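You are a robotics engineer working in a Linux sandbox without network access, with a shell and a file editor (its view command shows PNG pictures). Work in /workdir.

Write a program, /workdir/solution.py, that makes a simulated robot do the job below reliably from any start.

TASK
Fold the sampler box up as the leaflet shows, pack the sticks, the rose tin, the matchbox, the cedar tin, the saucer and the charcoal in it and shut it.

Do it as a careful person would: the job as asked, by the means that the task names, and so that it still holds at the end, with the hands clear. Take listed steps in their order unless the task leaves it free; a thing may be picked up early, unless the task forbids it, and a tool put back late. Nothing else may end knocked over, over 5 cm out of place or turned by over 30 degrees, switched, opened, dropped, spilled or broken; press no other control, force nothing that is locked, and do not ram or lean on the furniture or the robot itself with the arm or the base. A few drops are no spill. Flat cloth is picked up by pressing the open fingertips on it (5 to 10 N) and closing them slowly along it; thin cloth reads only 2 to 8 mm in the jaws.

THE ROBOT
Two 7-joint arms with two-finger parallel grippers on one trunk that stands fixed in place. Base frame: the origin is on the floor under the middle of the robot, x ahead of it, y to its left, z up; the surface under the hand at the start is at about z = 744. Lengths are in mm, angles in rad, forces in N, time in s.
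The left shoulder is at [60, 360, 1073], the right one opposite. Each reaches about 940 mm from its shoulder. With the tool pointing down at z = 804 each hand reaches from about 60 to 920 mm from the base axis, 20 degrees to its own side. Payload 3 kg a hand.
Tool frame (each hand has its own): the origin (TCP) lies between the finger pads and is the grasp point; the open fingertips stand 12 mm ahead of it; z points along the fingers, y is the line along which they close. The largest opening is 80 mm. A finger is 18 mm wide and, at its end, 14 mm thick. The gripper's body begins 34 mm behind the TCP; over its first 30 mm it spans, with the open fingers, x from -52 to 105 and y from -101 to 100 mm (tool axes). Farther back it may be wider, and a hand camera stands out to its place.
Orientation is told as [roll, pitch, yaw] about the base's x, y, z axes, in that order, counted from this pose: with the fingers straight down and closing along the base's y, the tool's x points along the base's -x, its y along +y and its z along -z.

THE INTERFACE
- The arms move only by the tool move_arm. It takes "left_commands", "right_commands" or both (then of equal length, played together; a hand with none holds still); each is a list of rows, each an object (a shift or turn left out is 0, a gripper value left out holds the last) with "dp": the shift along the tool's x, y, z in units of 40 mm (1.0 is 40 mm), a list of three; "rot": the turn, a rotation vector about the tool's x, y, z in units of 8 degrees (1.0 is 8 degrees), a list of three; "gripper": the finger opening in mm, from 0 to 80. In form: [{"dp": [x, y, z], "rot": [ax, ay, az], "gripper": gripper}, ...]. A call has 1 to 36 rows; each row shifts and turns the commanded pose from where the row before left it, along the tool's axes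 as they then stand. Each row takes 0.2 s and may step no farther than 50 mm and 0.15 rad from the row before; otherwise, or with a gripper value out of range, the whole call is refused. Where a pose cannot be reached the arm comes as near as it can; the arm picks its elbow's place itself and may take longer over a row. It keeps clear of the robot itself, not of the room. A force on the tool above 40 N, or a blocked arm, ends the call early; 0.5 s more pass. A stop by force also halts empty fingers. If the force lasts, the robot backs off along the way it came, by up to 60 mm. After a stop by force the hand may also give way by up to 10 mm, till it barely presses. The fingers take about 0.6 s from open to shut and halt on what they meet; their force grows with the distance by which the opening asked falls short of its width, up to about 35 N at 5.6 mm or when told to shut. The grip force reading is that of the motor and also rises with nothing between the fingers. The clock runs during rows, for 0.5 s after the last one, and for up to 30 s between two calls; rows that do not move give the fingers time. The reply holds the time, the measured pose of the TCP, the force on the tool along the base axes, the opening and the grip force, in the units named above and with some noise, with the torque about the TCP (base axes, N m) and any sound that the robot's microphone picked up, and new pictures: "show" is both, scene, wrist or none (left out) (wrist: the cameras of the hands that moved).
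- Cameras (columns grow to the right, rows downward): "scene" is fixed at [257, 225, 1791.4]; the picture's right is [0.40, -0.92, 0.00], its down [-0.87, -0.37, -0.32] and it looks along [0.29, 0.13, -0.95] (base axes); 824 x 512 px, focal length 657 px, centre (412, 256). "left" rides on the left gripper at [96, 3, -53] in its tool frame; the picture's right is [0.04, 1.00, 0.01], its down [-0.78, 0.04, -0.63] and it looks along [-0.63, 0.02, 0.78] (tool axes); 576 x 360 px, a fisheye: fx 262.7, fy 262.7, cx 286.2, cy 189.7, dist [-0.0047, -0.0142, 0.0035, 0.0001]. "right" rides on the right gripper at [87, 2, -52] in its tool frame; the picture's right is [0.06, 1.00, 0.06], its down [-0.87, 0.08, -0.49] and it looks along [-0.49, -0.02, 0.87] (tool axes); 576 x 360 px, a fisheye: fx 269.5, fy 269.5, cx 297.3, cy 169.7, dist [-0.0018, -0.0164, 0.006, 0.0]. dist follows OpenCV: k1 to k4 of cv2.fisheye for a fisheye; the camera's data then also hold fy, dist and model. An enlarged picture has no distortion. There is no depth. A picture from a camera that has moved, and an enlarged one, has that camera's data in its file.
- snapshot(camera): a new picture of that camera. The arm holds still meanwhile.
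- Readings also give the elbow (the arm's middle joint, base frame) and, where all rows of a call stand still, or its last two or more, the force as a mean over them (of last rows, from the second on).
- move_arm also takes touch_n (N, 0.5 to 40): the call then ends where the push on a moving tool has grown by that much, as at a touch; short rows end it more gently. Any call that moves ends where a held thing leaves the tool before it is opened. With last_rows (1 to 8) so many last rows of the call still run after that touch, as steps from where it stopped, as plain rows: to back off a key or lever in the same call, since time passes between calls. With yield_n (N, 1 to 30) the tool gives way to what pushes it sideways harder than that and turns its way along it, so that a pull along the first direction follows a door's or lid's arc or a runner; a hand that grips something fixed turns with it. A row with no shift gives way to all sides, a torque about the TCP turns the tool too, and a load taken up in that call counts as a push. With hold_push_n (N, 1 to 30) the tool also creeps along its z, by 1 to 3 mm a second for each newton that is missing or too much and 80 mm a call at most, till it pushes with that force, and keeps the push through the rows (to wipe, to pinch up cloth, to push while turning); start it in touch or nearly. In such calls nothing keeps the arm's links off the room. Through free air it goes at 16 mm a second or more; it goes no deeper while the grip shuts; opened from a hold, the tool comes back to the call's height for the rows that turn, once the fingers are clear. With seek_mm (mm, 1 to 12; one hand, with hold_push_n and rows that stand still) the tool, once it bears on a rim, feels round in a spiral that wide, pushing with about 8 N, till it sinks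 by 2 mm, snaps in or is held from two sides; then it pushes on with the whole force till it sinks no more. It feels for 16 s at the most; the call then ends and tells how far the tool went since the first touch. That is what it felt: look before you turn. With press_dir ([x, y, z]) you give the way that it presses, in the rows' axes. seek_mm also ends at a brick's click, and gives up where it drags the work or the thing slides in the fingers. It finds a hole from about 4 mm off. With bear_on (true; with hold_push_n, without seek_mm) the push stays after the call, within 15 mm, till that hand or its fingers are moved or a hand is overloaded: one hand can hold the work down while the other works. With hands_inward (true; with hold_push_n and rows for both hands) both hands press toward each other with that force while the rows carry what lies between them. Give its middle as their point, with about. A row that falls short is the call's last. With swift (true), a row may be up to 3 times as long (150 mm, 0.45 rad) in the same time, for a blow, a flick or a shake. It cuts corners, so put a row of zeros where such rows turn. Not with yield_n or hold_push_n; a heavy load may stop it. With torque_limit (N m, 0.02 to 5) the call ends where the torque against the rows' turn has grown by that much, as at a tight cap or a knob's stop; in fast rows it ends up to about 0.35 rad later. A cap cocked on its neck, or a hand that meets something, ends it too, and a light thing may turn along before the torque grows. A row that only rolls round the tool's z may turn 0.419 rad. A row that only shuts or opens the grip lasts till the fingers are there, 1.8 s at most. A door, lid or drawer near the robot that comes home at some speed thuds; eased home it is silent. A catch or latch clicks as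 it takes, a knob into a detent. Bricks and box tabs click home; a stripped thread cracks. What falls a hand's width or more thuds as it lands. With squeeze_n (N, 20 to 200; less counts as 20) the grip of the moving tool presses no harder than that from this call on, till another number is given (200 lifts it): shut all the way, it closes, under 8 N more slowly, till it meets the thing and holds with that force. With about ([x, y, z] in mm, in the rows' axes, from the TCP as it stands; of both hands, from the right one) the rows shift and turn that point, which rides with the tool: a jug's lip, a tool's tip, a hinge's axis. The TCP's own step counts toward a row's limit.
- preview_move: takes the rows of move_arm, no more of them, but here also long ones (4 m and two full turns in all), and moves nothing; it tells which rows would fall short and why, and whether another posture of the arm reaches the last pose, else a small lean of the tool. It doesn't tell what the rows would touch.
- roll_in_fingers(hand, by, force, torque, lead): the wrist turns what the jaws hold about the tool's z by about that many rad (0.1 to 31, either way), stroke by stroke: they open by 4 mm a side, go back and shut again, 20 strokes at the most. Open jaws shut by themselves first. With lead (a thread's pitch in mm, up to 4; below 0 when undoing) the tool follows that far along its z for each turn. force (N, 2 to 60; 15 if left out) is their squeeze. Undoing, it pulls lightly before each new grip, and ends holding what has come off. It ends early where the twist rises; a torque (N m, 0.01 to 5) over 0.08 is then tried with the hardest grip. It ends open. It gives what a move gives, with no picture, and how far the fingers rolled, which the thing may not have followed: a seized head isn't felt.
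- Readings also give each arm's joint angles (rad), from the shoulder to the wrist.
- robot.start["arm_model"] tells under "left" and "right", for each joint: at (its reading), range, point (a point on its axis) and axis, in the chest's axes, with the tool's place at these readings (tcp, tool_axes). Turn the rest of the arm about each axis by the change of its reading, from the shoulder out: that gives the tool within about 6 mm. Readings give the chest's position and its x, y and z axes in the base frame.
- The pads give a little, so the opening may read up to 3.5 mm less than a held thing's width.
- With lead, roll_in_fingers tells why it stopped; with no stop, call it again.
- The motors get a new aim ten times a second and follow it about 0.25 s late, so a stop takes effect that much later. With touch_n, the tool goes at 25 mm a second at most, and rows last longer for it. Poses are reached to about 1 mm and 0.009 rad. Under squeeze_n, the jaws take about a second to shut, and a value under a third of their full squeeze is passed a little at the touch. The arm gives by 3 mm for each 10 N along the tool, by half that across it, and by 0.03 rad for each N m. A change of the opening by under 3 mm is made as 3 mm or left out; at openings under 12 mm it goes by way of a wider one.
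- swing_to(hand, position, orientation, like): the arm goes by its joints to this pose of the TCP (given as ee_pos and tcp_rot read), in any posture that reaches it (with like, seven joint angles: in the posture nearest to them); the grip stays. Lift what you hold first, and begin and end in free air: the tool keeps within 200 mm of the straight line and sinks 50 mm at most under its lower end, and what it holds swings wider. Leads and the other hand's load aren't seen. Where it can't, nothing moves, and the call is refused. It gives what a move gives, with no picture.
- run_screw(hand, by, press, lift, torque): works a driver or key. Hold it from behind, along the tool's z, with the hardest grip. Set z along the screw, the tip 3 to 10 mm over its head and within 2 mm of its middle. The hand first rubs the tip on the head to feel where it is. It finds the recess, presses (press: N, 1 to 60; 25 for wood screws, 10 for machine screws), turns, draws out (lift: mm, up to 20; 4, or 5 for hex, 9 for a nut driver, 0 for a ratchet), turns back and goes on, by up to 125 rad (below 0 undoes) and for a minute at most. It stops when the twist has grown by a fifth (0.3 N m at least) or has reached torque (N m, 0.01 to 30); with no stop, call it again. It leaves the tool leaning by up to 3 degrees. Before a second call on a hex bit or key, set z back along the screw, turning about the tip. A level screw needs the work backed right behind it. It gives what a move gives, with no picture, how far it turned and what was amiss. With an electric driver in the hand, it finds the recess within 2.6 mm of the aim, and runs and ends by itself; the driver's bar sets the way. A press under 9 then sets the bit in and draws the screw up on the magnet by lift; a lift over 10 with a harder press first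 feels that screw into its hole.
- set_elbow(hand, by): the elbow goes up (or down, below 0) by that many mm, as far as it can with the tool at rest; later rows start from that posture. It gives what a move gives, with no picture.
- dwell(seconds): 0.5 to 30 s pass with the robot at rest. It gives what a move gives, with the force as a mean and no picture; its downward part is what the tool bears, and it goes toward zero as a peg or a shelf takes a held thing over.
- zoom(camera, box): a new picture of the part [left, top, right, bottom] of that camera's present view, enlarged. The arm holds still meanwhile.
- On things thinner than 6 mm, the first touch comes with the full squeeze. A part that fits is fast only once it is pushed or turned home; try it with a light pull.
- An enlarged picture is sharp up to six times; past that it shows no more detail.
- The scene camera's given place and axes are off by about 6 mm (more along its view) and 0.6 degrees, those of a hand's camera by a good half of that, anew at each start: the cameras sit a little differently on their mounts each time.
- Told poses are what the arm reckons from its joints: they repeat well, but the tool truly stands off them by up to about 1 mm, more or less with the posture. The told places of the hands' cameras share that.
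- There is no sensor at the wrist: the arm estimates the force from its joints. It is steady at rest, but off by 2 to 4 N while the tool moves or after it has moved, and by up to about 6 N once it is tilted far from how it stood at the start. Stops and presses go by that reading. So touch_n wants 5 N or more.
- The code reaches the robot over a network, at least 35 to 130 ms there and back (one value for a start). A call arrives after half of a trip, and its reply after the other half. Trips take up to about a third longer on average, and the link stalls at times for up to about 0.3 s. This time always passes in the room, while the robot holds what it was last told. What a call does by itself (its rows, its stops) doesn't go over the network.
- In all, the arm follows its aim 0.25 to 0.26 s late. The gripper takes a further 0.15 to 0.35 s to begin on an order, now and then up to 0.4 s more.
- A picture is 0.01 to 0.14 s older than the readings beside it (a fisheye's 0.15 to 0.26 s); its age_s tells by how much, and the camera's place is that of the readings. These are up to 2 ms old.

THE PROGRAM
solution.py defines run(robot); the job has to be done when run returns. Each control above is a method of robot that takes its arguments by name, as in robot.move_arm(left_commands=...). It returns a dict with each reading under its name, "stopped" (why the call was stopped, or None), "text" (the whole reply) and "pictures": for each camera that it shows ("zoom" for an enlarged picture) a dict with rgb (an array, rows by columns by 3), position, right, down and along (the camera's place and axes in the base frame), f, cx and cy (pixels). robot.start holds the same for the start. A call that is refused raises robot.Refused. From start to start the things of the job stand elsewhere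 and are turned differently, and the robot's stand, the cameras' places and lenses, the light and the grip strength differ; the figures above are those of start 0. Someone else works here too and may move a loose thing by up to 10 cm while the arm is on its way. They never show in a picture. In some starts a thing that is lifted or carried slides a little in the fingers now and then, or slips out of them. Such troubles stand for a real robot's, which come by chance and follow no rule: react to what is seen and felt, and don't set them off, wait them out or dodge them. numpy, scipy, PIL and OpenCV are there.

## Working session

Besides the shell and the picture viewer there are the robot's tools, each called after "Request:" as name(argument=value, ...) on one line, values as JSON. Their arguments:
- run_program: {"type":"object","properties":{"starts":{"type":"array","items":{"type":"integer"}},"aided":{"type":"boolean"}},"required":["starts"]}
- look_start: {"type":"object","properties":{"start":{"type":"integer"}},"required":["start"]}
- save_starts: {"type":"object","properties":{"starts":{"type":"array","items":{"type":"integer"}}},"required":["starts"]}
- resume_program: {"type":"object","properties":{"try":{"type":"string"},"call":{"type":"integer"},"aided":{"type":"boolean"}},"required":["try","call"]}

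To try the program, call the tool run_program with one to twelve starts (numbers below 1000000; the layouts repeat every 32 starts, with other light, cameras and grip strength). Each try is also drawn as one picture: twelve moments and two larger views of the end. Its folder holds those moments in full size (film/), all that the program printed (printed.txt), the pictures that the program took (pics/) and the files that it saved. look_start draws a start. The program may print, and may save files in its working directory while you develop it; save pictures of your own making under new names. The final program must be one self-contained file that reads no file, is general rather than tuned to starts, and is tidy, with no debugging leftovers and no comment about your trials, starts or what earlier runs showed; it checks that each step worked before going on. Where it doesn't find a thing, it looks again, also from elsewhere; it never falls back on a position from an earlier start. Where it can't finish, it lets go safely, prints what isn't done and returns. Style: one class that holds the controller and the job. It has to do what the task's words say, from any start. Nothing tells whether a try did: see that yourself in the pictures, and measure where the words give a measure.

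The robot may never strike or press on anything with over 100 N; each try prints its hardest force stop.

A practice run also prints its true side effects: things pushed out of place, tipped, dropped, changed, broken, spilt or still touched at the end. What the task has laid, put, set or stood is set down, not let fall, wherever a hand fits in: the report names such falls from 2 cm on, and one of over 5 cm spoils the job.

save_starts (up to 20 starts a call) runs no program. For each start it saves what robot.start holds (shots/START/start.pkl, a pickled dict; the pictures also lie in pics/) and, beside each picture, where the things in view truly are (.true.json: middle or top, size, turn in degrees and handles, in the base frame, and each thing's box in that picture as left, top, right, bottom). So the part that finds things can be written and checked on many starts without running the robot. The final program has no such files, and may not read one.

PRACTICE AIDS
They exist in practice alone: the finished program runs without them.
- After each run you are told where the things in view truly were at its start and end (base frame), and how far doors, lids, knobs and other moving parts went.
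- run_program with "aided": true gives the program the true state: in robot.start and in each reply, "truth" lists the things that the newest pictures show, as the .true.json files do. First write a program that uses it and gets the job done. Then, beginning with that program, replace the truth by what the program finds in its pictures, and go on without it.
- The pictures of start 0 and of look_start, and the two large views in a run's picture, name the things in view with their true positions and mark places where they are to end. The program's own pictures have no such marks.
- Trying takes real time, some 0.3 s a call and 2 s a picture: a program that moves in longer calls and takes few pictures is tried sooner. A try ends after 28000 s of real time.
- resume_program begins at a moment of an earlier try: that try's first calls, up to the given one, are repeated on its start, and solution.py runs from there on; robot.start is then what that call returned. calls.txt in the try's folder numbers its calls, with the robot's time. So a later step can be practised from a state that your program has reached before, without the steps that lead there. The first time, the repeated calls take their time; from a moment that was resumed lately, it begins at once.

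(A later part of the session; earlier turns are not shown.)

```bash
cd /workdir && cat src/e_job.py src/h_main.py
```

```text
# ---------------------------------------------------------------------------------------------
# The job
# ---------------------------------------------------------------------------------------------

# Ways of the fingers round an ear. The longer a crease is held, the less it springs back.
BACK_EAR_WAY = [(121, 123), (70, 119), (52, 105), (45, 82), (52, 68), *[(62, 59)] * 8, (45, 82), (45, 120)]
FRONT_EAR_WAY = [(121, 123), (70, 119), (52, 105), (45, 82), (52, 68), *[(60, 59)] * 3, (45, 82), (45, 120)]
LEANING_EAR_WAY = [(136, 122), (86, 118), (61, 100), (59, 78), (61, 100), (76, 135)]
WORK_SPACE = 160                        # from the leaflet's right end; any farther left, the left hand gets among other things
FREED = 90                              # the room that is gained on the table as the front wall is rolled up
SWING_HEIGHT = 160                      # a swinging hand may sink by 50 mm and must still clear the box


class Setback(Exception):
    """A move or a step did not go as it should."""


class BoxJob:
    """Moves the two arms, keeps track of the box and the things, and does the job."""

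    def __init__(self, robot):
        self.robot = robot
        self.reading = robot.start
        self.arms = {hand: arm_of(robot.start, hand) for hand in HANDS}
        self.aim = {hand: self.measured(hand) for hand in HANDS}
        self.jaws = {hand: 80.0 for hand in HANDS}
        self.errors = {name: np.zeros(6) for name in (*HANDS, 'scene')}
        self.palettes = {name: [vec(0, 0.03), vec(0.12, 0.28)] for name in self.errors}
        self.holds = dict.fromkeys(HANDS)       # per hand: what it holds, and the TCP's height and the opening as it took it
        self.box = None
        self.loose = [name for name in HINGES if name != 'wall top']        # the hinges that are measured
        self.edge = None                        # a point on the table's edge, and the yaw across the table
        self.leaflet = None                     # its right end, along that edge
        self.station = None                     # the box's place of work, along that edge
        self.leeway = 0                         # how much farther to the right there is room for it
        self.clicks = 0                         # how many tabs have been heard to go home
        self.things = {}                        # those still to be packed, where they were last seen
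        self.astray = {}                        # those to be looked for where they left the hand
        self.tried = []                         # the places and yaws of grasps that came to nothing
        self.packed = {}                        # those in their places, in the box frame

    # ----- Moving -----------------------------------------------------------------------------

    def measured(self, hand):
        axes = Rotation.from_euler('xyz', self.reading[hand + '_tcp_rot']).as_matrix() @ DOWN
        return vec(*self.reading[hand + '_ee_pos']), axes

    def joints(self, hand):
        return vec(*self.reading[hand + '_joint angles'])

    def opening(self, hand):
        return self.reading[hand + '_grip_width']

    def force(self, hand):
        return vec(*self.reading[hand + '_wrist_force'])

    def to_base(self, point):
        return vec(self.box['x'], self.box['y'], self.box['z']) + rz(self.box['yaw']) @ vec(*point)

    def to_box(self, point):
        return rz(-self.box['yaw']) @ (point - self.to_base((0, 0, 0)))

    def pose(self, point, turned, at=(0, 0, TIP), grip=None):
        """The pose that puts the tool's point `at` on a point of the box frame.

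        `turned` is the turn, in the box's axes, from fingers down and closing along Y.
        """
        axes = rz(self.box['yaw']) @ turned @ DOWN
        return self.to_base(point) - axes @ vec(*at), axes, grip

    def move(self, left=(), right=(), stride=40, twist=8, hold=0, **options):
        """Leads one hand or both through their poses, in rows of at most `stride` and `twist`."""
        ways = {hand: way for hand, way in zip(HANDS, (left, right)) if way}
        tracks = {hand: [(*self.aim[hand], self.jaws[hand])] for hand in ways}
        for goals in zip(*ways.values()):
            count = max(steps_between(tracks[hand][-1], goal, stride, twist) for hand, goal in zip(ways, goals))
            for hand, goal in zip(ways, goals):
                last = tracks[hand][-1]
                widen = 0 if goal[2] is None else goal[2] - last[2]
                tracks[hand] += [(*between(last, goal, k / count), last[2] + widen * k / count)
                                 for k in range(1, count + 1)]
        moving = [hand for hand, track in tracks.items() if any((row[0] != track[0][0]).any() for row in track)]
        if 'right' in moving:
            self.keep_off_wall(tracks['right'])
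        for track in tracks.values():
            track += track[-1:] * hold
        while len(track) > 1:
            rows = {}
            for hand, track in tracks.items():
                rows[hand + '_commands'] = [
                    dict(dp=(a[1].T @ (b[0] - a[0]) / 40).tolist(), rot=(np.degrees(rotvec(a[1].T @ b[1])) / 8).tolist(),
                         gripper=float(np.clip(b[2], 0, 80))) for a, b in zip(track, track[1:37])]
                del track[:len(rows[hand + '_commands'])]
                self.aim[hand], self.jaws[hand] = track[0][:2], track[0][2]
            self.reading = self.robot.move_arm(**rows, **options)
            self.clicks += self.reading['text'].count('click')
            stopped = self.reading['stopped']
            short = [hand for hand in moving if self.fell_short(hand)]
            for hand in HANDS if stopped else short:
                self.aim[hand] = self.measured(hand)
            if stopped and 'left the tool' in stopped:
                if any(self.holds[hand] and self.opening(hand) < 1.2 or self.carries(hand) for hand in ways):
                    raise Setback('something slipped out of the fingers')
                return self.move(**{hand: way[-1:] for hand, way in ways.items()},
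                                 stride=stride, twist=twist, hold=hold, **options)
            if stopped and 'touch_n' in options:
                break
            if stopped or short:
                raise Setback(stopped or f'the {short[0]} hand fell short')
        return self.reading

    def keep_off_wall(self, poses):
        """Raises the right elbow first, where following the poses would swing it out to the wall."""
        arm = self.arms['right']
        for _ in range(4):
            postures = [self.joints('right')[None]]
            for pose in poses[2::3] + poses[-1:]:
                postures.append(solve(arm, postures[-1], pose, 3)[0])
            room = off_wall(arm, balls(arm, np.vstack(postures)), 3)
            if room.min() > min(0, room[0] - 0.05):
                return
            self.reading = self.robot.set_elbow(hand='right', by=20)
        raise Setback('the right elbow would meet the wall')

    def carries(self, hand):
        return bool(self.holds[hand]) and self.holds[hand][0] in THINGS

    def fell_short(self, hand):
        miss = np.linalg.norm(self.measured(hand)[0] - self.aim[hand][0])
        return hand + ' hand out of reach' in self.reading['text'] or miss > 4 + np.linalg.norm(self.force(hand)) / 2

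    def go(self, hand, *poses, **options):
        return self.move(**{hand: poses}, **options)

    def shifted(self, hand, shift):
        """The hand's aim, shifted along the box's axes."""
        return self.aim[hand][0] + rz(self.box['yaw']) @ vec(*shift), self.aim[hand][1], None

    def grip(self, hand, opening, hold=2, **options):
        self.jaws[hand] = opening
        self.go(hand, self.shifted(hand, (0, 0, 0)), hold=hold, **options)
        return self.opening(hand)

    def touch(self, hand, pose, force=8, stride=4):
        """Goes toward the pose, slowly; tells whether the hand met something on the way."""
        return bool(self.go(hand, pose, stride=stride, touch_n=force)['stopped'])

    def close_on(self, hand, name, width, most=None, squeeze=200):
        before = self.jaws[hand]
        found = self.grip(hand, 0, squeeze_n=squeeze)
        if not max(width - 5, width / 2) < found < (most or 1.1 * width + 2.5):
            self.release(hand, before - found)
            raise Setback(f'the {name} is not between the fingers')
        self.holds[hand] = name, self.measured(hand)[0][2], found

    def pinch(self, hand, name, width, pose, *later):
        """Takes a wall of the box between the fingers, unless they hold it already."""
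        if self.holds[hand]:
            return
        self.travel(hand, backed(pose, 45), pose, *later)
        self.go(hand, backed(pose, 35, width + 24), hold=1)
        if self.touch(hand, pose, 12, 5):
            raise Setback(f'the fingers struck the {name}')
        self.close_on(hand, name, width)

    def release(self, hand, widen=25):
        if self.carries(hand):
            self.lose(self.holds[hand][0], self.measured(hand)[0])
        self.holds[hand] = None
        self.grip(hand, min(self.opening(hand) + widen, 80), hold=1, squeeze_n=200)

    def travel(self, hand, *poses, beside=None, height=SWING_HEIGHT):
        """Brings the hand above the first pose, in a posture from which it can follow them all.

        `beside` is a pose that the other hand is to take meanwhile.
        """
        lifted = raised(self.aim[hand], max(self.box['z'] + height - self.aim[hand][0][2], 0))
        if np.linalg.norm(self.in_open(lifted)[0] - self.aim[hand][0]) > 5:
            self.go(hand, lifted, self.in_open(lifted))
        route = self.route(poses, height)
        position, axes = between(self.aim[hand], route[0], 0.5)
        detour = self.within_reach(hand, (vec(380, position[1], self.box['z'] + 280), axes, None))
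        if not self.swing(hand, route, beside) and not (self.swing(hand, [detour]) and self.swing(hand, route, beside)):
            raise Setback(f'the {hand} arm has no posture for the next move')
        if np.linalg.norm(route[1][0] - route[0][0]) > 1:
            self.go(hand, route[1])

    def swing(self, hand, route, beside=None):
        """Swings the arm to the route's first pose; tells whether there was a way to it, clear of the walls."""
        for posture, _ in self.postures(hand, route, beside)[:12]:
            passed = forward(self.arms[hand], np.linspace(self.joints(hand), posture, 16)[2:])
            if self.leaflet is not None and self.wall_gap(zip(*passed[:2])) < 0:
                continue
            with suppress(self.robot.Refused):
                self.reading = self.robot.swing_to(
                    hand=hand, position=route[0][0].tolist(), like=posture.tolist(),
                    orientation=Rotation.from_matrix(route[0][1] @ DOWN).as_euler('xyz').tolist())
                self.aim[hand] = route[0][:2]
                if self.reading['stopped'] or self.fell_short(hand):
                    self.aim[hand] = self.measured(hand)
                    raise Setback(f'the {hand} arm was stopped on its way')
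                return True
        return False

    def postures(self, hand, route, beside=None):
        other = balls(self.arms[OTHER[hand]], self.joints(OTHER[hand])[None], beside)
        return good_postures(self.arms[hand], self.joints(hand), route, other)

    def route(self, poses, height=SWING_HEIGHT):
        above = raised(poses[0], max(self.box['z'] + height - poses[0][0][2], 0))
        return [self.in_open(above), above, *poses]

    def in_open(self, pose):
        """The nearest pose at that height where the hand may turn without meeting the leaflet or a wall."""
        if self.leaflet is None:
            return raised(pose, 0)
        depth, along, height = self.on_table(pose[0])
        depth = min(depth, LEAFLET_FOOT - 115 + LEAFLET_SLOPE * height, TABLE_DEPTH - 140)
        return self.table_point(depth, max(along, self.leaflet - TABLE_END + 140), height), pose[1], None

    def walls(self, margin=6):
        """The wall behind the table, the wall at its right end, and the leaflet."""
        walls = [[(-1, 0, 0, -TABLE_DEPTH)], [(0, 1, 0, self.leaflet - TABLE_END)],
                 [(-0.84, 0, 0.84 * LEAFLET_SLOPE, -0.84 * LEAFLET_FOOT), (0, -1, 0, -self.leaflet), (0, 0, 1, 270)]]
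        return [placed(wall + vec(0, 0, 0, margin), self.edge[0], rz(self.edge[1])) for wall in walls]

    def wall_gap(self, poses):
        return least_gap(np.vstack([pose[0] + BODY_POINTS @ pose[1].T for pose in poses]), self.walls())

    def ease(self, hand, poses):
        """How comfortably the arm can follow the poses, clear of the walls: 1 is ample, 0 is not at all."""
        room = self.wall_gap(poses)
        return min(self.reach_ease(hand, poses), room / 15) if room > 0 else 0

    def reach_ease(self, hand, poses):
        if min(spare_reach(self.arms[hand], pose) for pose in poses) < 5:
            return 0
        postures = good_postures(self.arms[hand], self.joints(hand), self.route(poses))
        return max((worst for _, worst in postures[:3]), default=0)

    def park(self, hand):
        place = vec(380, 540 if hand == 'left' else -300, self.box['z'] + 250)
        wall = self.arms[hand]['wall']
        pose = self.within_reach(hand, (place + wall[:3] * max(0, 200 + wall[3] - wall[:3] @ place), DOWN, None))
        if np.linalg.norm(self.aim[hand][0] - pose[0]) > 10:
            self.travel(hand, pose)

    def within_reach(self, hand, pose):
        """A pose in free air, brought nearer to the shoulder or farther from it as need be."""
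        away = (pose[0] - self.arms[hand]['point'][0]) * (1, 1, 0)
        poses = [(pose[0] + shift * away / np.linalg.norm(away), *pose[1:]) for shift in sorted(range(-500, 300, 5), key=abs)]
        return next((pose for pose in poses if 30 < spare_reach(self.arms[hand], pose) < 395), pose)

    def lean_to_reach(self, hand, pose_at, leans):
        """The smallest of the leans that brings pose_at(lean) in easy reach, or else nearest to it."""
        return min(leans, key=lambda lean: (max(abs(spare_reach(self.arms[hand], pose_at(lean)) - 207), 193), abs(lean)))

    # ----- Looking ----------------------------------------------------------------------------

    def hands_now(self):
        return [solid for hand in HANDS for solid in hand_solids(self.measured(hand), self.opening(hand))]

    def contents(self):
        return [dict(thing, foot=self.to_base(thing['foot']), yaw=thing['yaw'] + self.box['yaw']) for thing in self.packed.values()]

    def view(self, name, picture=None):
        """A picture, with what is needed to fit the box to it."""
        picture = picture or self.robot.snapshot(camera=name)['pictures'][name]
        blockers = self.hands_now() + [thing_solid(thing, 3) for thing in self.contents() if self.box['back wall'] < 60]
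        palette = palette_of(corrected(picture, self.errors[name]), self.box, blockers, self.palettes[name])
        if self.leaflet is None or np.allclose(palette, self.palettes[name], atol=0.35 * math.dist(*self.palettes[name])):
            self.palettes[name] = palette
        return dict(picture, name=name, blockers=blockers, palette=self.palettes[name],
                    materials=materials(picture['rgb'], self.palettes[name]),
                    brightness=picture['rgb'][..., 1:].mean(2, dtype=np.float32))

    def look(self, *hands, expect=None, widely=False):
        """Measures the box anew. `expect` holds guesses for the hinges that have just been moved.

        Returns the share of the box's edges that are seen where they should be.
        """
        def fitted(hinges, trials, doubt):
            slack = dict(x=8, y=8, yaw=4, **{name: 15 if name in hinges else 2 for name in self.loose})
            box = search_box(self.cameras(views), self.box, trials, 0.12 if widely else 0.5)
            box, _, share = fit_box(views, box, slack, self.errors)
            return share - doubt, share, box

        self.box.update(expect or {})
        views = [self.view(hand) for hand in hands]
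        moved = [name for name in self.loose if name in (expect or {})]
        fits = [fitted(moved, [], 0)]
        if moved:
            fits.append(fitted(moved, hinge_trials(moved), 0.02))
        if widely or best_of(*fits)[0] < 0.4:
            fits.append(fitted(self.loose, place_trials(self.loose), 0 if widely else 0.15))
        _, share, self.box = best_of(*fits)
        return share

    def cameras(self, views):
        return [corrected(view, self.errors[view['name']]) for view in views]

    def require(self, name, low, high=180):
        if not low <= self.box[name] <= high:
            raise Setback(f'the {name} stands at {self.box[name]:.0f} degrees')

    def review(self):
        """Looks at the whole box from above, without counting on what was known of it."""
        for shift in (0, 60, -60):
            known, before = self.box, self.to_base((0, 0, 0))
            for hand, y, yaw in (('left', 230, -90), ('right', -110, 90)):
                self.travel(hand, self.within_reach(hand, self.pose((-20, y + shift, 270), rz(yaw))), height=270)
            self.move(*[[raised(self.aim[hand], 0, 80)] for hand in HANDS], hold=1)
            if self.look(*HANDS, widely=True) < 0.4:
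                self.box = known
            elif np.linalg.norm(self.to_box(before)) < 30:
                return
        raise Setback('the box is not seen well enough')

    def on_table(self, points):
        """Points of the base frame as depth behind the table's edge, way along it to the left, and height."""
        return (points - self.edge[0]) @ rz(self.edge[1])

    def table_point(self, depth, along, height=0):
        return self.edge[0] + rz(self.edge[1]) @ vec(depth, along, height)

    def from_edge(self, point=(0, 0, 0)):
        """How far a point of the box frame lies behind the table's edge."""
        return self.on_table(self.to_base(point))[0]

    def locate_blank(self):
        for shift in (150, 150, -300):
            pictures = {name: self.robot.snapshot(camera=name)['pictures'][name] for name in self.errors}
            score, self.box = best_of(*[find_blank(picture, 742) for picture in pictures.values()])
            if score > 0.33:
                views = [self.view(name, pictures[name]) for name in HANDS]
                self.box = fit_box(views, self.box, dict(x=30, y=30, z=6, yaw=3), self.errors, reaches=(45, 30, 20, 12, 8))[0]
                return
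            self.go('left', (self.aim['left'][0] + vec(0, shift, 0), self.aim['left'][1], None), hold=1)
        raise Setback('the blank is nowhere to be seen')

    def survey(self):
        """Finds the blank, the table's height and edge, and how the hands' cameras really sit."""
        self.locate_blank()
        views = []
        for x, yaw, height in ((-70, 0, 150), (0, 90, 180), (10, 180, 150), (0, 90, 100)):
            for hand, y, sign in (('left', 200, -1), ('right', -130, 1)):
                self.travel(hand, self.within_reach(hand, self.pose((x, y, height), rz(sign * yaw))), height=100)
            self.reading = self.robot.dwell(seconds=0.5)
            views += [self.view(hand) for hand in HANDS]
        cameras = dict.fromkeys(HANDS, vec(4, 4, 4, 0.5, 0.5, 0.5))
        self.box = fit_box(views, self.box, dict(x=10, y=10, z=8, yaw=2), self.errors, cameras, (25, 14, 8, 4, 2))[0]
        self.go('left', self.pose((30, 200, 14), rz(-90), grip=0))
        if not self.touch('left', self.pose((30, 200, -8), rz(-90)), 7, 0.8):
            raise Setback('the table is not felt where it is seen')
        self.box['z'] = self.measured('left')[0][2] - TIP - CARD
        self.go('left', self.pose((30, 200, 100), rz(-90)))
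        self.box, self.errors, share = fit_box(views, self.box, dict(x=5, y=5, yaw=1), self.errors, cameras)
        support, *self.edge = find_table_edge(self.cameras(views[2:6]), self.box)
        if share < 0.5 or support < 20:
            raise Setback('the blank or the edge of the table is not seen well enough')
        self.leaflet = find_leaflet(self.cameras(views), self.edge)
        self.arms['right']['wall'], = self.walls()[1]
        self.station = self.on_table(self.to_base((0, 0, 0)))[1]
        self.shift_station(50, WORK_SPACE + FREED)

    def shift_station(self, most, bound):
        """Takes the place of work to the right: toward the middle between the arms, and within bounds."""
        shift = max(np.clip(self.table_point(95, self.station)[1] - 100, 0, most), self.station - self.leaflet - bound)
        self.station -= shift
        return shift


    # ----- The whole job ----------------------------------------------------------------------

    def let_go(self):
        """Sets down what the hands hold and lifts them clear."""
        self.reading = self.robot.dwell(seconds=1)
        for hand in sorted(HANDS, key=lambda hand: (bool(self.holds[hand]), self.force(hand)[2])):
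            if self.holds[hand]:
                _, height, width = self.holds[hand]
                if self.aim[hand][0][2] > height + 1 and self.opening(hand) > max(1.2, width - 8):
                    self.touch(hand, raised(self.aim[hand], height - self.aim[hand][0][2]), 7, 2)
                self.release(hand, 6 if self.carries(hand) else 40)
            if self.box and self.aim[hand][0][2] < self.box['z'] + 200:
                self.go(hand, backed(self.aim[hand], 45), stride=8)

    def attempt(self, name, step, tries=5):
        """Does a step; after a setback it lets go, looks at the box afresh and tries again."""
        for count in range(tries):
            try:
                if count:
                    self.let_go()
                if count and self.leaflet is not None:
                    self.review()
                step()
                return True
            except (Setback, self.robot.Refused) as setback:
                self.report(name, setback)
        return False

    def report(self, name, setback):
        print(f'{name}: {setback}')

    def steps(self):
        return {
            'find the blank': self.survey,
            'clear space': self.clear_space,
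            'raise the near side': self.raise_near_side,
            'raise the far side': self.raise_far_side,
            'fold the front ears': self.fold_front_ears,
            'roll the front wall': self.roll_front_wall,
            'lock the front wall': self.lock_front_wall,
            'fold the back ears': self.fold_back_ears,
            'raise the back wall': self.raise_back_wall,
            'lay the lid flat': self.lay_lid_flat,
            'fold the far wing': partial(self.stand_up, 'far wing', True),
            'fold the near wing': partial(self.stand_up, 'near wing', True),
            'fold the flap': partial(self.stand_up, 'flap', False),
            'set the box ready': self.set_for_packing,
            **{f'pack the {name}': partial(self.pack, name) for name in THINGS},
            'shut the lid': self.shut_lid,
        }

    def work(self):
        steps = self.steps()
        for name in list(steps):
            if not self.attempt(name, steps[name]):
                print('Not done: ' + ', '.join(steps) + '.')
                with suppress(Setback, self.robot.Refused):
                    self.let_go()
                return
            del steps[name]


def run(robot):
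    BoxJob(robot).work()
```

```bash
cd /workdir && cat src/g_pack.py
```

```text
    # ----- Finding the things -----------------------------------------------------------------

    def others(self, name):
        return [thing for thing in (*self.things.values(), *self.contents()) if thing['name'] != name]

    def may_stand(self, name, points):
        depth, along, _ = np.moveaxis(self.on_table(points), -1, 0)
        return np.all([depth > -15, depth < TABLE_DEPTH - 10, along > self.leaflet - TABLE_END, along < self.station + 350,
                       (depth < LEAFLET_FOOT - 10) | (along < self.leaflet - 10),
                       *[gap_to(other, points) > 5 for other in self.others(name)]], 0)

    def thing_camera(self, hand):
        camera, = self.cameras([self.view(hand)])
        return colour_maps(camera, self.box['z'], self.hands_now() + box_solids(self.box) + self.walls())

    def look_down(self, point, yaw):
        self.travel('right', self.within_reach('right', self.in_open((point, rz(self.edge[1] + yaw) @ DOWN))))
        self.grip('right', 80, hold=1)
        return self.thing_camera('right')

    def spot_things(self, names):
        """Looks over the table, from one place after another, till it is sure of these things."""
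        middle = (self.leaflet - TABLE_END + self.station - 150) / 2
        scores = dict.fromkeys(names, LIKELY)
        self.park('left')
        for depth, along, yaw in ((260, 0, 0), (130, 30, 90), (300, 0, 150), (130, 200, 90)):
            camera = self.look_down(self.table_point(depth, middle + along, 290), yaw)
            for name in [name for name in names if scores[name] < SURE]:
                score, thing = find_thing(camera, name, self.table_point(260, middle + 100), 400, partial(self.may_stand, name))
                if score > scores[name]:
                    scores[name], self.things[name] = score, thing
            if min(scores.values()) >= SURE:
                break
        if min(scores.values()) <= LIKELY:
            raise Setback('not seen: ' + ', '.join(name for name in names if name not in self.things))

    def find_astray(self, name):
        """Looks from three sides at where a thing left the hand; it may lie in the box, on others or aslant."""
        dropped = self.astray[name]
        self.park('left')
        cameras = [self.look_down(dropped['foot'] + vec(0, 0, 170), yaw) for yaw in (0, 80, 160)]
        del self.astray[name]
        for packed in self.contents():
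            score, thing = refit_thing(cameras, packed)
            if score > SURE and gap_to(packed, dropped['foot']) < 70:
                self.check_place(packed, thing)
        guesses = [find_thing(camera, name, dropped['foot'], 130, partial(self.may_stand, name))[1] for camera in cameras]
        flat = best_of(*[fit_thing(cameras, guess, shift=(9, 9, 2)) for guess in (*guesses, dropped) if guess])
        loose = best_of(*[fit_thing(cameras, guess, (20, 20, 10), (35, 35, 40), 1000) for guess in (flat[1], dropped)])
        score, thing = best_of(flat, (loose[0] - 0.02, loose[1]))
        if score > LIKELY:
            thing['foot'][2] = max(thing['foot'][2], self.box['z'] + CARD * self.is_in_box(thing))
            self.things[name] = thing

    def is_in_box(self, thing):
        return abs(self.to_box(thing['foot'])[:2]).max() < 85

    def check_place(self, place, thing):
        """Counts the thing as packed if it lies flat in its place in the box, and else as still to be packed."""
        name = thing['name']
        self.things.pop(name, None)
        self.packed.pop(name, None)
        if math.dist(thing['foot'], place['foot']) < 7 and not thing.get('aslant'):
            self.packed[name] = dict(thing, foot=self.to_box(thing['foot']), yaw=thing['yaw'] - self.box['yaw'])
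        else:
            self.things[name] = thing

    def locate_things(self):
        for name in list(self.astray):
            self.find_astray(name)
        missing = [name for name in THINGS if name not in self.things and name not in self.packed]
        if missing:
            self.spot_things(missing)

    def look_at(self, hand, seen):
        """Measures a thing anew, from the hand above it."""
        name, camera = seen['name'], self.thing_camera(hand)
        score, thing = best_of(refit_thing([camera], seen), find_thing(camera, name, seen['foot'], 130, partial(self.may_stand, name)))
        if score < LIKELY:
            self.lose(name, seen['foot'])
            raise Setback(f'the {name} is gone from its place')
        thing['yaw'] = seen['yaw'] + (0 if is_round(thing) else wrap(thing['yaw'] - seen['yaw'], 180))
        self.things[name] = thing
        return thing

    def lose(self, name, point):
        self.things.pop(name, None)
        self.astray[name] = dict(name=name, size=THINGS[name][0], foot=vec(*point[:2], self.box['z']), yaw=self.box['yaw'])

    # ----- Packing ----------------------------------------------------------------------------

    def obstacles(self, name):
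        return self.walls(3) + box_solids(self.box) + [thing_solid(thing) for thing in self.others(name)]

    def grasp(self, thing, twist, lean):
        """The pose that holds the thing; `twist` is the hand's yaw against the thing's."""
        height = max(4.5 + TIP * cos(lean) + 7 * abs(sin(lean)), thing['size'][2] / 2 + 3)
        return thing['foot'] + vec(0, 0, height), rz(thing['yaw'] + twist) @ ry(lean) @ DOWN, None

    def room_for(self, pose, opening, obstacles):
        """The hand's least gap to anything, where a gap at its body counts for half."""
        body = pose[0] + BODY_POINTS @ pose[1].T
        return min(least_gap(finger_points(pose, opening), obstacles), least_gap(body, obstacles) / 2,
                   (body[:, 2].min() - self.box['z']) / 2 - 2)

    def grasps(self, thing, upright):
        """Ways to take the thing, the best first: hand, twist, lean and opening.

        Unless the hand is to be upright and square to the thing, it may lean or take it askew.
        """
        obstacles, found = self.obstacles(thing['name']), []
        square = 'tilt' in thing or upright and not is_round(thing)
        for hand in HANDS:
            natural = bearing(thing['foot'] - self.arms[hand]['point'][0]) - 70 * self.arms[hand]['side']
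            for twist in range(0, 360, 180 if square else 10):
                along, across, _ = rim_of(dict(thing, yaw=-twist)).T
                width = 2 * across[abs(along) < 10].max()
                merit = ((thing['size'][1] - width) / 2 - 12 * (twist % 90 > 0 and not is_round(thing))
                         - abs(wrap(thing['yaw'] + twist - natural)) / 40 - 14 * (hand == 'left')
                         - 10 * sum(math.dist(foot, thing['foot']) < 15 and abs(wrap(thing['yaw'] + twist - yaw)) < 25
                                    for foot, yaw in self.tried))
                leans = [0] if upright else sorted(range(-48, 49, 2), key=abs) * int(width < 72)
                leans = [lean for lean in leans if 8 < spare_reach(self.arms[hand], self.grasp(thing, twist, lean)) < 460]
                for lean in leans[:3] + leans[3:9:2] + leans[10::7]:
                    pose = self.grasp(thing, twist, lean)
                    strain = abs(lean) / 2 + max(20 - spare_reach(self.arms[hand], pose), 0) / 2
                    for opening in (min(width + 24, 80), width + 8):
                        room = self.room_for(pose, opening, obstacles)
                        if room > 0.5:
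                            found.append((merit + 2 * min(room, 6) + (opening - width) / 4 - strain, hand, twist, lean, opening))
        return [way[1:] for way in sorted(found, reverse=True)]

    def free_places(self, thing, limit):
        """Places on the table for the thing, clear of the others and to the right of `limit`, the best first."""
        points = lattice(range(50, 290, 15), np.arange(limit - 15, self.leaflet - TABLE_END + 60, -15), (0,))
        feet = self.edge[0] + points @ rz(self.edge[1]).T
        found = []
        for yaw in (thing['yaw'], thing['yaw'] + wrap(self.edge[1] - thing['yaw'], 180)):
            rim = feet[:, None] + rim_of(dict(thing, yaw=yaw))
            depth, along, _ = np.moveaxis(self.on_table(rim), -1, 0)
            gap = np.min([np.full(len(feet), 40)] + [gap_to(other, rim).min(1) for other in self.others(thing['name'])], 0)
            score = 8 * gap - np.linalg.norm(feet - thing['foot'], axis=1) / 2 + points[:, 1] - abs(points[:, 0] - 150)
            found += [(score[k], dict(thing, foot=feet[k], yaw=yaw))
                      for k in np.flatnonzero((along.max(1) < limit) & (depth.min(1) > 25) & (gap > 12))]
        return [place for _, place in sorted(found, key=lambda entry: -entry[0])]

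    def places_in_box(self, thing):
        point, yaw, aside = PLACES[thing['name']]
        return [dict(thing, foot=self.to_base((*point, CARD)), yaw=self.box['yaw'] + yaw + half,
                     aside=rz(self.box['yaw'])[:, :2] @ aside) for half in (0, 180)]

    def places_on_the_way(self, thing):
        """Places before the box from which one hand, upright, reaches the thing's place in the box."""
        def reaches(arm, place, spare):
            return spare_reach(arm, self.grasp(place, 0, 0)) > spare

        arms = [arm for arm in self.arms.values() if reaches(arm, self.places_in_box(thing)[0], 10)]
        return [place for place in self.free_places(thing, self.on_table(self.to_base((0, -170, 0)))[1])
                if math.dist(place['foot'], thing['foot']) > 25 and any(reaches(arm, place, 25) for arm in arms)]

    def carry_path(self, start, goal, thing, place):
        """Low over the other things, and higher only where a wall of the box is to be crossed."""
        ends = [raised(pose, self.box['z'] + 34 - where['foot'][2]) for pose, where in ((start, thing), (goal, place))]
        corners = [ends[0], *map(self.in_open, ends), ends[1]]
        path = [ends[0]]
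        for a, b in zip(corners, corners[1:]):
            count = steps_between(a, b, 24, 7.5) * (not np.allclose(a[0], b[0]) or not np.allclose(a[1], b[1]))
            path += [between(a, b, (k + 1) / count) for k in range(count)]
        return [raised(pose, 30 * self.is_by_wall(pose, thing)) for pose in path]

    def is_by_wall(self, pose, thing):
        x, y, _ = self.to_box(pose[0])
        return self.box['near side'] > 20 and max(abs(x), -y) < 135 + thing['size'][0] / 2

    def reach_for(self, thing, places, upright):
        """Brings a hand above the thing, such that it can take it to one of the places."""
        def suits(place, hand, goal):
            """Whether the hand gets there and, on the table, can later take the thing up again upright."""
            arm, again = self.arms[hand], [self.grasp(place, twist, 0) for twist in (0, 180)]
            if np.linalg.norm((backed(goal, WRIST_BACK)[0] - arm['point'][0])[:2]) < 300 or spare_reach(arm, goal) < 10:
                return False
            return upright or (max(spare_reach(arm, again[0]) for arm in self.arms.values()) > 25 and self.room_for(goal, opening, obstacles) > 2
                               and any(self.room_for(pose, thing['size'][1] + 8, obstacles) > 4 for pose in again))

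        obstacles, tries = self.obstacles(thing['name']), dict.fromkeys(HANDS, 60)
        for hand, twist, lean, opening in self.grasps(thing, upright):
            start, held = self.grasp(thing, twist, lean), squared(thing, twist)
            turned = [dict(place, yaw=place['yaw'] - twist * (upright and is_round(thing))) for place in places if tries[hand] > 0]
            options = islice((place for place in turned if suits(place, hand, self.grasp(place, held, lean))), 2)
            for place in sorted(options, key=lambda place: abs(wrap(place['yaw'] + held - thing['yaw'] - twist))):
                goal = self.grasp(place, held, lean)
                path = [backed(start, 90), start, *self.carry_path(start, goal, thing, place), goal, raised(goal, 140)]
                tries[hand] -= 1
                if min(self.room_for(pose, opening, obstacles) for pose in path[:-2]) > 0.5 and self.reach_ease(hand, path) > 0.15:
                    self.park(OTHER[hand])
                    if self.postures(hand, self.route(path)):
                        self.travel(hand, *path)
                        self.go(hand, backed(start, 90, opening), hold=1)
                        return hand, twist, lean, place
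                    tries[hand] -= 10
        return None

    def carry(self, name, places_for, upright):
        """Takes a thing to the best of places_for(thing) and sets it down. Returns the hand, or None if neither can."""
        for _ in range(4):
            seen = self.things[name]
            plan = self.reach_for(seen, places_for(seen), upright)
            if not plan:
                return None
            hand, twist, lean, place = plan
            thing = self.look_at(hand, seen)
            if max(math.dist(thing['foot'], seen['foot']), math.dist(thing['size'], seen['size']), abs(thing['yaw'] - seen['yaw'])) < 8:
                break
        else:
            raise Setback(f'the {name} is not where it was seen')
        start = self.grasp(thing, twist, lean)
        self.tried.append((thing['foot'], thing['yaw'] + twist))
        taken = self.take(hand, thing, start), thing, start[1][:, 1]
        aside = place.pop('aside', 0)
        position, axes, _ = self.grasp(place, squared(thing, twist), lean)
        path = self.carry_path(start, (position + aside, axes), thing, place)
        self.go(hand, path[0], stride=15, hold=1)
        sag = -self.slide_in_hand(hand, taken)[2]
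        self.go(hand, *[raised(pose, max(sag, 0)) for pose in path], stride=26, hold=1)
        self.set_down(hand, (position - self.slide_in_hand(hand, taken), axes, None), aside)
        self.tried.clear()
        if not place.get('aslant'):
            del self.astray[name]
            self.things[name] = place
        return hand

    def take(self, hand, thing, pose):
        """Lowers the hand onto a thing and grips it. Returns its camera's picture of that."""
        name = thing['name']
        self.lose(name, thing['foot'])
        self.go(hand, raised(pose, 55 if self.is_by_wall(pose, thing) else thing['size'][2] / 2 + 14), stride=25)
        if self.touch(hand, pose) and self.measured(hand)[0][2] > pose[0][2] + 4:
            raise Setback(f'a finger met something beside the {name}')
        self.close_on(hand, name, thing['size'][1], self.jaws[hand] - 2, squeeze=20)
        camera = self.thing_camera(hand)
        if pose[1][2, 2] < -cos(10) and math.dist(fit_thing([camera], thing)[1]['foot'], thing['foot']) > 8:
            raise Setback(f'the {name} is not held by its middle')
        return camera

    def set_down(self, hand, goal, aside):
        """Lowers what the hand holds beside its place, brings it over just clear of the ground and lets it down."""
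        beside = goal[0] + aside, goal[1]
        self.go(hand, raised(beside, 28), stride=15)
        if self.touch(hand, raised(beside, 3), 7) and self.measured(hand)[0][2] > goal[0][2] + 8:
            raise Setback(f'the {self.holds[hand][0]} does not come down in its place')
        self.go(hand, raised(beside, 3), raised(goal, 3), stride=3)
        self.touch(hand, raised(goal, -8), 6, 1.2)
        self.release(hand, 4)
        self.go(hand, raised(self.aim[hand], 25), stride=10)
        self.go(hand, raised(self.aim[hand], 70), hold=1)

    def slide_in_hand(self, hand, taken):
        """How far the held thing has slid since it was taken."""
        camera, thing, jaw_axis = taken
        if self.opening(hand) < thing['size'][1] - 8:
            raise Setback(f'the {thing["name"]} slipped out of the fingers')
        (along, up, _), _ = slide_of(camera, thing, jaw_axis, self.view(hand)['rgb'])
        return along * np.cross(self.aim[hand][1][:, 1], (0, 0, 1)) + vec(0, 0, up)

    def clear_space(self):
        """Sets aside the things that lie where the blank or a finger has to go."""
        limit = min(self.station - 228, *[self.on_table(self.to_base(corner))[1] - 15
                                          for x, y in ((82, -193), (135, -140)) for corner in ((x, y, 0), (-x, y, 0))])
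        for name in THINGS:
            self.locate_things()
            depth, along, _ = self.on_table(self.things[name]['foot'] + rim_of(self.things[name])).T
            if (along > limit)[depth < 270].any() and not self.carry(name, partial(self.free_places, limit=limit - 8), False):
                raise Setback(f'the {name} is in the way and no hand can move it')
        self.review()

    def pack(self, last):
        """Packs the things up to this one. What can't be taken upright is first set down before the box."""
        names = list(THINGS)[:list(THINGS).index(last) + 1]
        for _ in range(6):
            self.locate_things()
            name = next((name for name in names if name not in self.packed), None)
            if name is None:
                return
            hand = not self.things[name].get('aslant') and self.carry(name, self.places_in_box, True)
            thing = self.things[name]
            if hand:
                self.look(hand)
                score, found = refit_thing([self.thing_camera(hand)], thing)
                if score > LIKELY:
                    self.check_place(thing, found)
                else:
                    self.lose(name, thing['foot'])
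            elif not self.carry(name, self.places_on_the_way, False):
                if not self.is_in_box(thing):
                    raise Setback(f'no hand can bring the {name} into the box')
                self.check_place(thing, dict(thing, aslant=False))
        raise Setback(f'the {name} does not come to lie in its place')

    # ----- Shutting ---------------------------------------------------------------------------

    def under_flap(self, wall, lid, lean, opening, along=176, thick=14):
        """The left hand with its front finger behind the flap."""
        return self.pose(on_lid(wall, lid, along, -15), rx(-lean), (0, -opening / 2 - thick, TIP), opening)

    def behind_lid(self, wall, lid, along, lean, opening=80):
        """The left hand with its rear finger on the lid's outside."""
        return self.pose(on_lid(wall, lid, along, 1.5), rx(-lean), (0, opening / 2, TIP), opening)

    def astride_lid(self, lid, back, along=70):
        """The left hand with one finger on the lid and the other behind the back wall, at Y = back."""
        point = on_lid(90, lid, along, 0)
        return self.pose(point, rx(-math.degrees(math.acos((back - point[1]) / 80))), (0, -40, TIP))

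    def on_front_wall(self, z, y=-84):
        """The right hand over the front wall, leaning away from the left one."""
        return self.pose((-25, y, z), rx(49) @ rz(90), (9, 0, TIP), 60)

    def before_flap(self, y, z):
        return self.pose((0, y, z), rx(49) @ rz(90), (-9, 0, TIP), 60)

    def on_flap(self, lid, flap, out):
        _, y, z = on_lid(90, lid, 163.8, 0)
        return self.before_flap(y + 19 * cos(lid + flap) + out * sin(lid + flap), z + 19 * sin(lid + flap) - out * cos(lid + flap))

    def lid_rising(self, beyond=0):
        return [self.under_flap(wall, lid, lean, opening, thick=thick) for wall, lid, lean, opening, thick in (
            (8, 14, 30, 14, 14), (20, 30, 35, 14, 14), (36, 50, 35, 25, 14), (52, 70, 35, 40, 14), (68, 90, 38, 50, 11),
            (82, 110, 40, 60, 5)) if lid > beyond]

    def lid_coming_over(self):
        return [self.behind_lid(*stage) for stage in ((89, 125, 122, 42, 64), (90, 140, 122, 42), (90, 140, 60, 41), (90, 140, 5, 40))]

    def shutting_strokes(self):
        return [('left', [self.under_flap(2, 5, 25, 14, 205), *self.lid_rising(), *self.lid_coming_over(), self.astride_lid(185, 92),
                          self.behind_lid(90, 90, 60, 20)]),
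                ('right', [self.on_front_wall(90), self.on_front_wall(47), self.before_flap(-130, 90), self.before_flap(-120, 115),
                           self.on_flap(159, 107, 0), self.before_flap(-130, 90)])]

    def lid_angle(self):
        return self.box['back wall'] + self.box['lid']

    def shut_lid(self):
        if self.lid_angle() < 155:
            self.bring_lid_over()
        else:
            self.travel('right', self.before_flap(-130, 120), self.on_front_wall(115, -55), beside=self.behind_lid(90, 90, 60, 20))
            self.travel('left', self.behind_lid(90, 90, 60, 20))
            self.press_lid()
        if self.lid_angle() < 179:
            self.press_lid()
        if self.lid_angle() < 177:
            raise Setback('the lid does not stay shut')
        for hand in HANDS:
            self.park(hand)

    def press_lid(self):
        """Presses the lid home by its front, where the flap sticks on its way down."""
        self.go('right', self.on_front_wall(115, -55))
        self.touch('right', self.on_front_wall(40, -55), 20, 2)
        self.go('right', self.on_front_wall(90, -55), self.before_flap(-130, 90), hold=2)
        self.look(*HANDS, expect={'back wall': 88, 'lid': 94, 'flap': 85})

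    def bring_lid_over(self):
        """Brings the lid over with the left hand; the right one holds the box, then tucks the flap in."""
        astride, holder, tucker = self.astride_lid, self.on_front_wall, self.on_flap
        strokes = dict(self.shutting_strokes())
        self.park('left')
        self.travel('right', *strokes['right'], beside=self.behind_lid(90, 140, 122, 42))
        self.go('right', holder(90), hold=1)
        self.travel('left', *strokes['left'])
        self.grip('left', 14, hold=1)
        self.look(*HANDS)
        wall, lid = self.box['back wall'], self.lid_angle()
        self.go('right', holder(90), holder(56), stride=15)
        self.go('right', holder(47), stride=2, hold=1)
        self.go('left', self.under_flap(wall, lid, 25, 14, 205), stride=20)
        self.go('left', self.under_flap(wall, lid, 25, 14), stride=8)
        self.go('left', *self.lid_rising(min(lid, 100)), stride=30)
        self.go('left', *self.lid_coming_over(), stride=15)
        self.go('left', astride(141, 93, 72), stride=8, hold=1)
        self.look(*HANDS, expect={'back wall': 88, 'lid': 55})
        self.require('lid', 35)
        self.go('right', holder(54, -86), stride=2)
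        self.go('right', holder(60, -105), self.before_flap(-130, 90))
        self.go('left', astride(150, 90, 72), astride(159, 87, 71), stride=8)
        self.go('right', self.before_flap(-120, 115), tucker(159, 56, 20), hold=1)
        self.look(*HANDS, expect={'back wall': 88, 'lid': 72, 'flap': 56})
        self.go('right', tucker(159, 56, 2), tucker(159, 80, 0), tucker(159, 107, -3), stride=5, hold=1)
        self.move([astride(lid, 87) for lid in (163, 167, 173)],
                  [tucker(163, 107, -3), tucker(167, 107, -3), tucker(167, 95, -3)], stride=2)
        self.go('right', self.before_flap(-110, 70), self.before_flap(-130, 90))
        self.go('left', astride(176, 90), astride(185, 92), stride=2, hold=1)
        self.go('left', astride(172, 96), stride=3)
        self.go('left', self.behind_lid(90, 90, 60, 20), stride=10, hold=1)
        self.look(*HANDS, expect={'back wall': 88, 'lid': 94, 'flap': 85})
```

```bash
cd /workdir && ls runs/095_start227/ | head -40; cat runs/095_start227/log.txt | tail -30; cat dev/t_look.py; cat dev/x.py
```

```text
calls.txt
film
film.png
fit494.jpg
fit503.jpg
fit506.jpg
fit516.jpg
fit521.jpg
fit526.jpg
fit529.jpg
fit535.jpg
fit540.jpg
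fit545.jpg
fit548.jpg
fit554.jpg
fit559.jpg
fit564.jpg
fit567.jpg
fit570.jpg
log.txt
look494.pkl
look503.pkl
look506.pkl
look516.pkl
look521.pkl
look526.pkl
look529.pkl
look535.pkl
look540.pkl
look545.pkl
look548.pkl
look554.pkl
look559.pkl
look564.pkl
look567.pkl
look570.pkl
pics
printed.txt
solution.py
states.pkl
    m #533 review:6 l[-20 230 270] F[-0 -0 0] w79.9 r[-20 -110 270] F[0 -1 -0] w79.9 c245
  L #535 review:7 0.32 mv[1 -2 -0] err[-0.3 1.2 -0.3] y0.6
    m #536 travel l[-20 290 270] F[1 -3 0] w79.9 [1.6 -0.8 -1.2 2.5 -0.8 1.2 -0.7] [141 574 1306]
    m #537 travel r[-20 -50 270] F[2 -0 1] w79.9 [1.2 -0.3 -0.6 2.5 -0.2 0.9 -0.6] [89 -415 1394]
    m #538 review:6 l[-20 290 270] F[1 -3 0] w79.9 r[-20 -50 270] F[2 -0 1] w79.9 c265
  L #540 review:7 0.39 mv[-5 7 -0] err[5.4 -7.5 -0.3] y0.3 BW=101? lid=55(25)
    m #541 travel l[-20 170 270] F[0 1 0] w79.9 [2.0 -0.7 -1.3 2.4 -0.8 1.1 -0.5] [204 509 1325]
    m #542 travel r[2 -158 270] F[1 1 1] w79.9 [0.5 -0.4 -0.1 2.7 -0.0 0.9 -1.0] [9 -393 1394]
    m #543 review:6 l[-21 170 270] F[0 -1 -0] w79.9 r[2 -158 270] F[1 0 0] w79.9 c219
  L #545 review:7 0.39 mv[1 -1 -0] err[-0.6 0.8 -0.3] y0.5 BW=91(45) lid=49(25)
!! SETBACK the box is not seen well enough [('review', 1200)]
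  L #548 setback  err[0.7 -0.4 -0.3] y0.2
    m #550 travel l[-20 230 270] F[0 -2 -0] w79.9 [1.8 -0.8 -1.2 2.5 -0.8 1.2 -0.6] [176 546 1315]
    m #551 travel r[-20 -110 270] F[1 -0 1] w79.9 [0.6 -0.4 -0.0 2.7 -0.0 0.9 -0.9] [18 -390 1396]
    m #552 review:6 l[-20 229 270] F[-1 -1 0] w79.9 r[-20 -110 270] F[1 -1 0] w79.9 c245
  L #554 review:7 0.32 mv[1 -1 -0] err[-0.4 0.9 -0.3] y0.5
    m #555 travel l[-20 290 270] F[1 -1 0] w79.9 [1.6 -0.8 -1.2 2.5 -0.8 1.2 -0.7] [141 574 1306]
    m #556 travel r[-20 -50 270] F[-0 -1 0] w79.9 [1.2 -0.3 -0.6 2.5 -0.2 0.9 -0.6] [89 -415 1394]
    m #557 review:6 l[-20 290 270] F[1 -0 1] w79.9 r[-20 -50 270] F[0 -1 0] w79.9 c265
  L #559 review:7 0.37 mv[-5 7 -0] err[5.2 -7.7 -0.3] y0.3 BW=101? lid=55(25)
    m #560 travel l[-20 169 270] F[1 -1 0] w79.9 [2.0 -0.7 -1.3 2.4 -0.8 1.1 -0.5] [205 508 1325]
    m #561 travel r[1 -157 270] F[1 -2 0] w79.9 [0.5 -0.4 -0.1 2.7 -0.0 0.9 -1.0] [8 -393 1394]
    m #562 review:6 l[-20 169 270] F[0 0 1] w79.9 r[1 -157 270] F[1 -2 0] w79.9 c218
  L #564 review:7 0.37 mv[1 -1 -0] err[-0.0 0.9 -0.3] y0.2 BW=92(45) lid=50(25)
!! SETBACK the box is not seen well enough [('review', 1200)]
  L #567 setback  err[0.7 -0.4 -0.3] y0.2
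!! FAIL RuntimeError('dev stop') [('attempt', 2058), ('report', 2195)]
  ! q left [1.957, -0.73, -1.265, 2.396, -0.773, 1.147, -0.543]
  ! q right [0.454, -0.443, -0.08, 2.681, -0.042, 0.901, -1.021]
  L #570 fail  err[0.7 -0.4 -0.3] y0.2
# replays saved looks through BoxJob.look: args = run globs ; env W=1 gives wrong expectations, A=1 prints all
from load import *
exec(open('/workdir/dev/hook.py').read().split('class Counted')[0])
def job_of(L,P):
    for v in L['views']:
        if not np.allclose(v['palette'],P[v['name']],atol=.06): v['palette']=P[v['name']]
    b,k=L['before']; j=BoxJob.__new__(BoxJob); j.box=dict(flat_box(0,0,0,0),**b); j.errors=L['errors']; j.edge=L['edge']; j.loose=[n for n in HINGES if n!='wall top' and not (b['wall top']+b['inner wall']>176 and 'inner wall' not in (k.get('expect') or {}) and ('front' in n or 'inner' in n or 'side' in n))]
    if 'inner wall' in (k.get('expect') or {}) and 'front wall' in k['expect'] : k=dict(k,expect=dict(k['expect'],**({'front wall':77,'wall top':29} if k['expect']['wall top']==16 else {})))
    V={v['name']:dict(v,materials=materials(v['rgb'],v['palette']),brightness=v['rgb'][...,1:].mean(2,dtype=np.float32)) for v in L['views']}
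    j.view=lambda n:V[n]
    return j,list(V),dict(k)
def one(f):
    L=pickle.load(open(f,'rb'))
    if not L['before'] or len(L['views'])>2: return None
    j,hands,k=job_of(L,{v['name']:v['palette'] for v in pickle.load(open(sorted(glob.glob(f[:-7]+'*'))[0],'rb'))['views']}); t0=time.time(); ex=k.get('expect') or {}
    if os.environ.get('W'):
        if not ex: return None
        n=list(ex)[0]; r=np.random.default_rng(int(f[-7:-4])); k['expect']=ex=dict(ex,**{n:float(np.clip(ex[n]+r.choice([-50,-35,35,50]),0,175))})
    share=j.look(*hands,**k); b=j.box
    T=L['truth']; o=[]
    if 'sampler box' in T:
        t=T['sampler box']; e=vec(*t['centre'])[:2]-(b['x'],b['y'])
        if np.linalg.norm(e)>2.5 or abs(t['yaw']-b['yaw'])>1.2: o.append('err%s y%.1f'%(f1(e),t['yaw']-b['yaw']))
    for n in HINGES if k.get('widely') else ex:
        t=T.get('sampler box '+TN.get(n,n),{}).get('now')
        if t is not None and abs(t-b[n])>6: o.append('%s=%.0f(%.0f)e%.0f'%(SH[n],b[n],t,ex.get(n,-1)))
    return time.time()-t0,('%s %s %.2f '%(f.split('/')[-2],f[-7:-4],share)+' '.join(o) if o or os.environ.get('A') else '')
if __name__=='__main__':
    from multiprocessing import Pool
    R=[r for r in Pool(2).imap(one,[f for a in sys.argv[1:] for f in sorted(glob.glob('/workdir/runs/'+a+('' if 'look' in a else '/look*')+'.pkl'))]) if r]
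    for t,l in R:
        if l: print(l)
    print(len(R),'looks',sum(bool(l) for t,l in R),'bad; time mean %.1f max %.1f'%(np.mean([t for t,l in R]),max(t for t,l in R)))
_rq=Dev.require
N=[0]
def require(s,name,*a):
    _rq(s,name,*a)
    if name=='lid' and not N[0]: N[0]=1; raise Setback('test')
Dev.require=require
_pl=Dev.press_lid
def press_lid(s):
    if N[0]==1: N[0]=2; raise Setback('test2')
    _pl(s)
Dev.press_lid=press_lid
_bl=Dev.bring_lid_over
def bl(s):
    _bl(s)
    if N[0]==1: N[0]=2; raise Setback('test3')
Dev.bring_lid_over=bl
```

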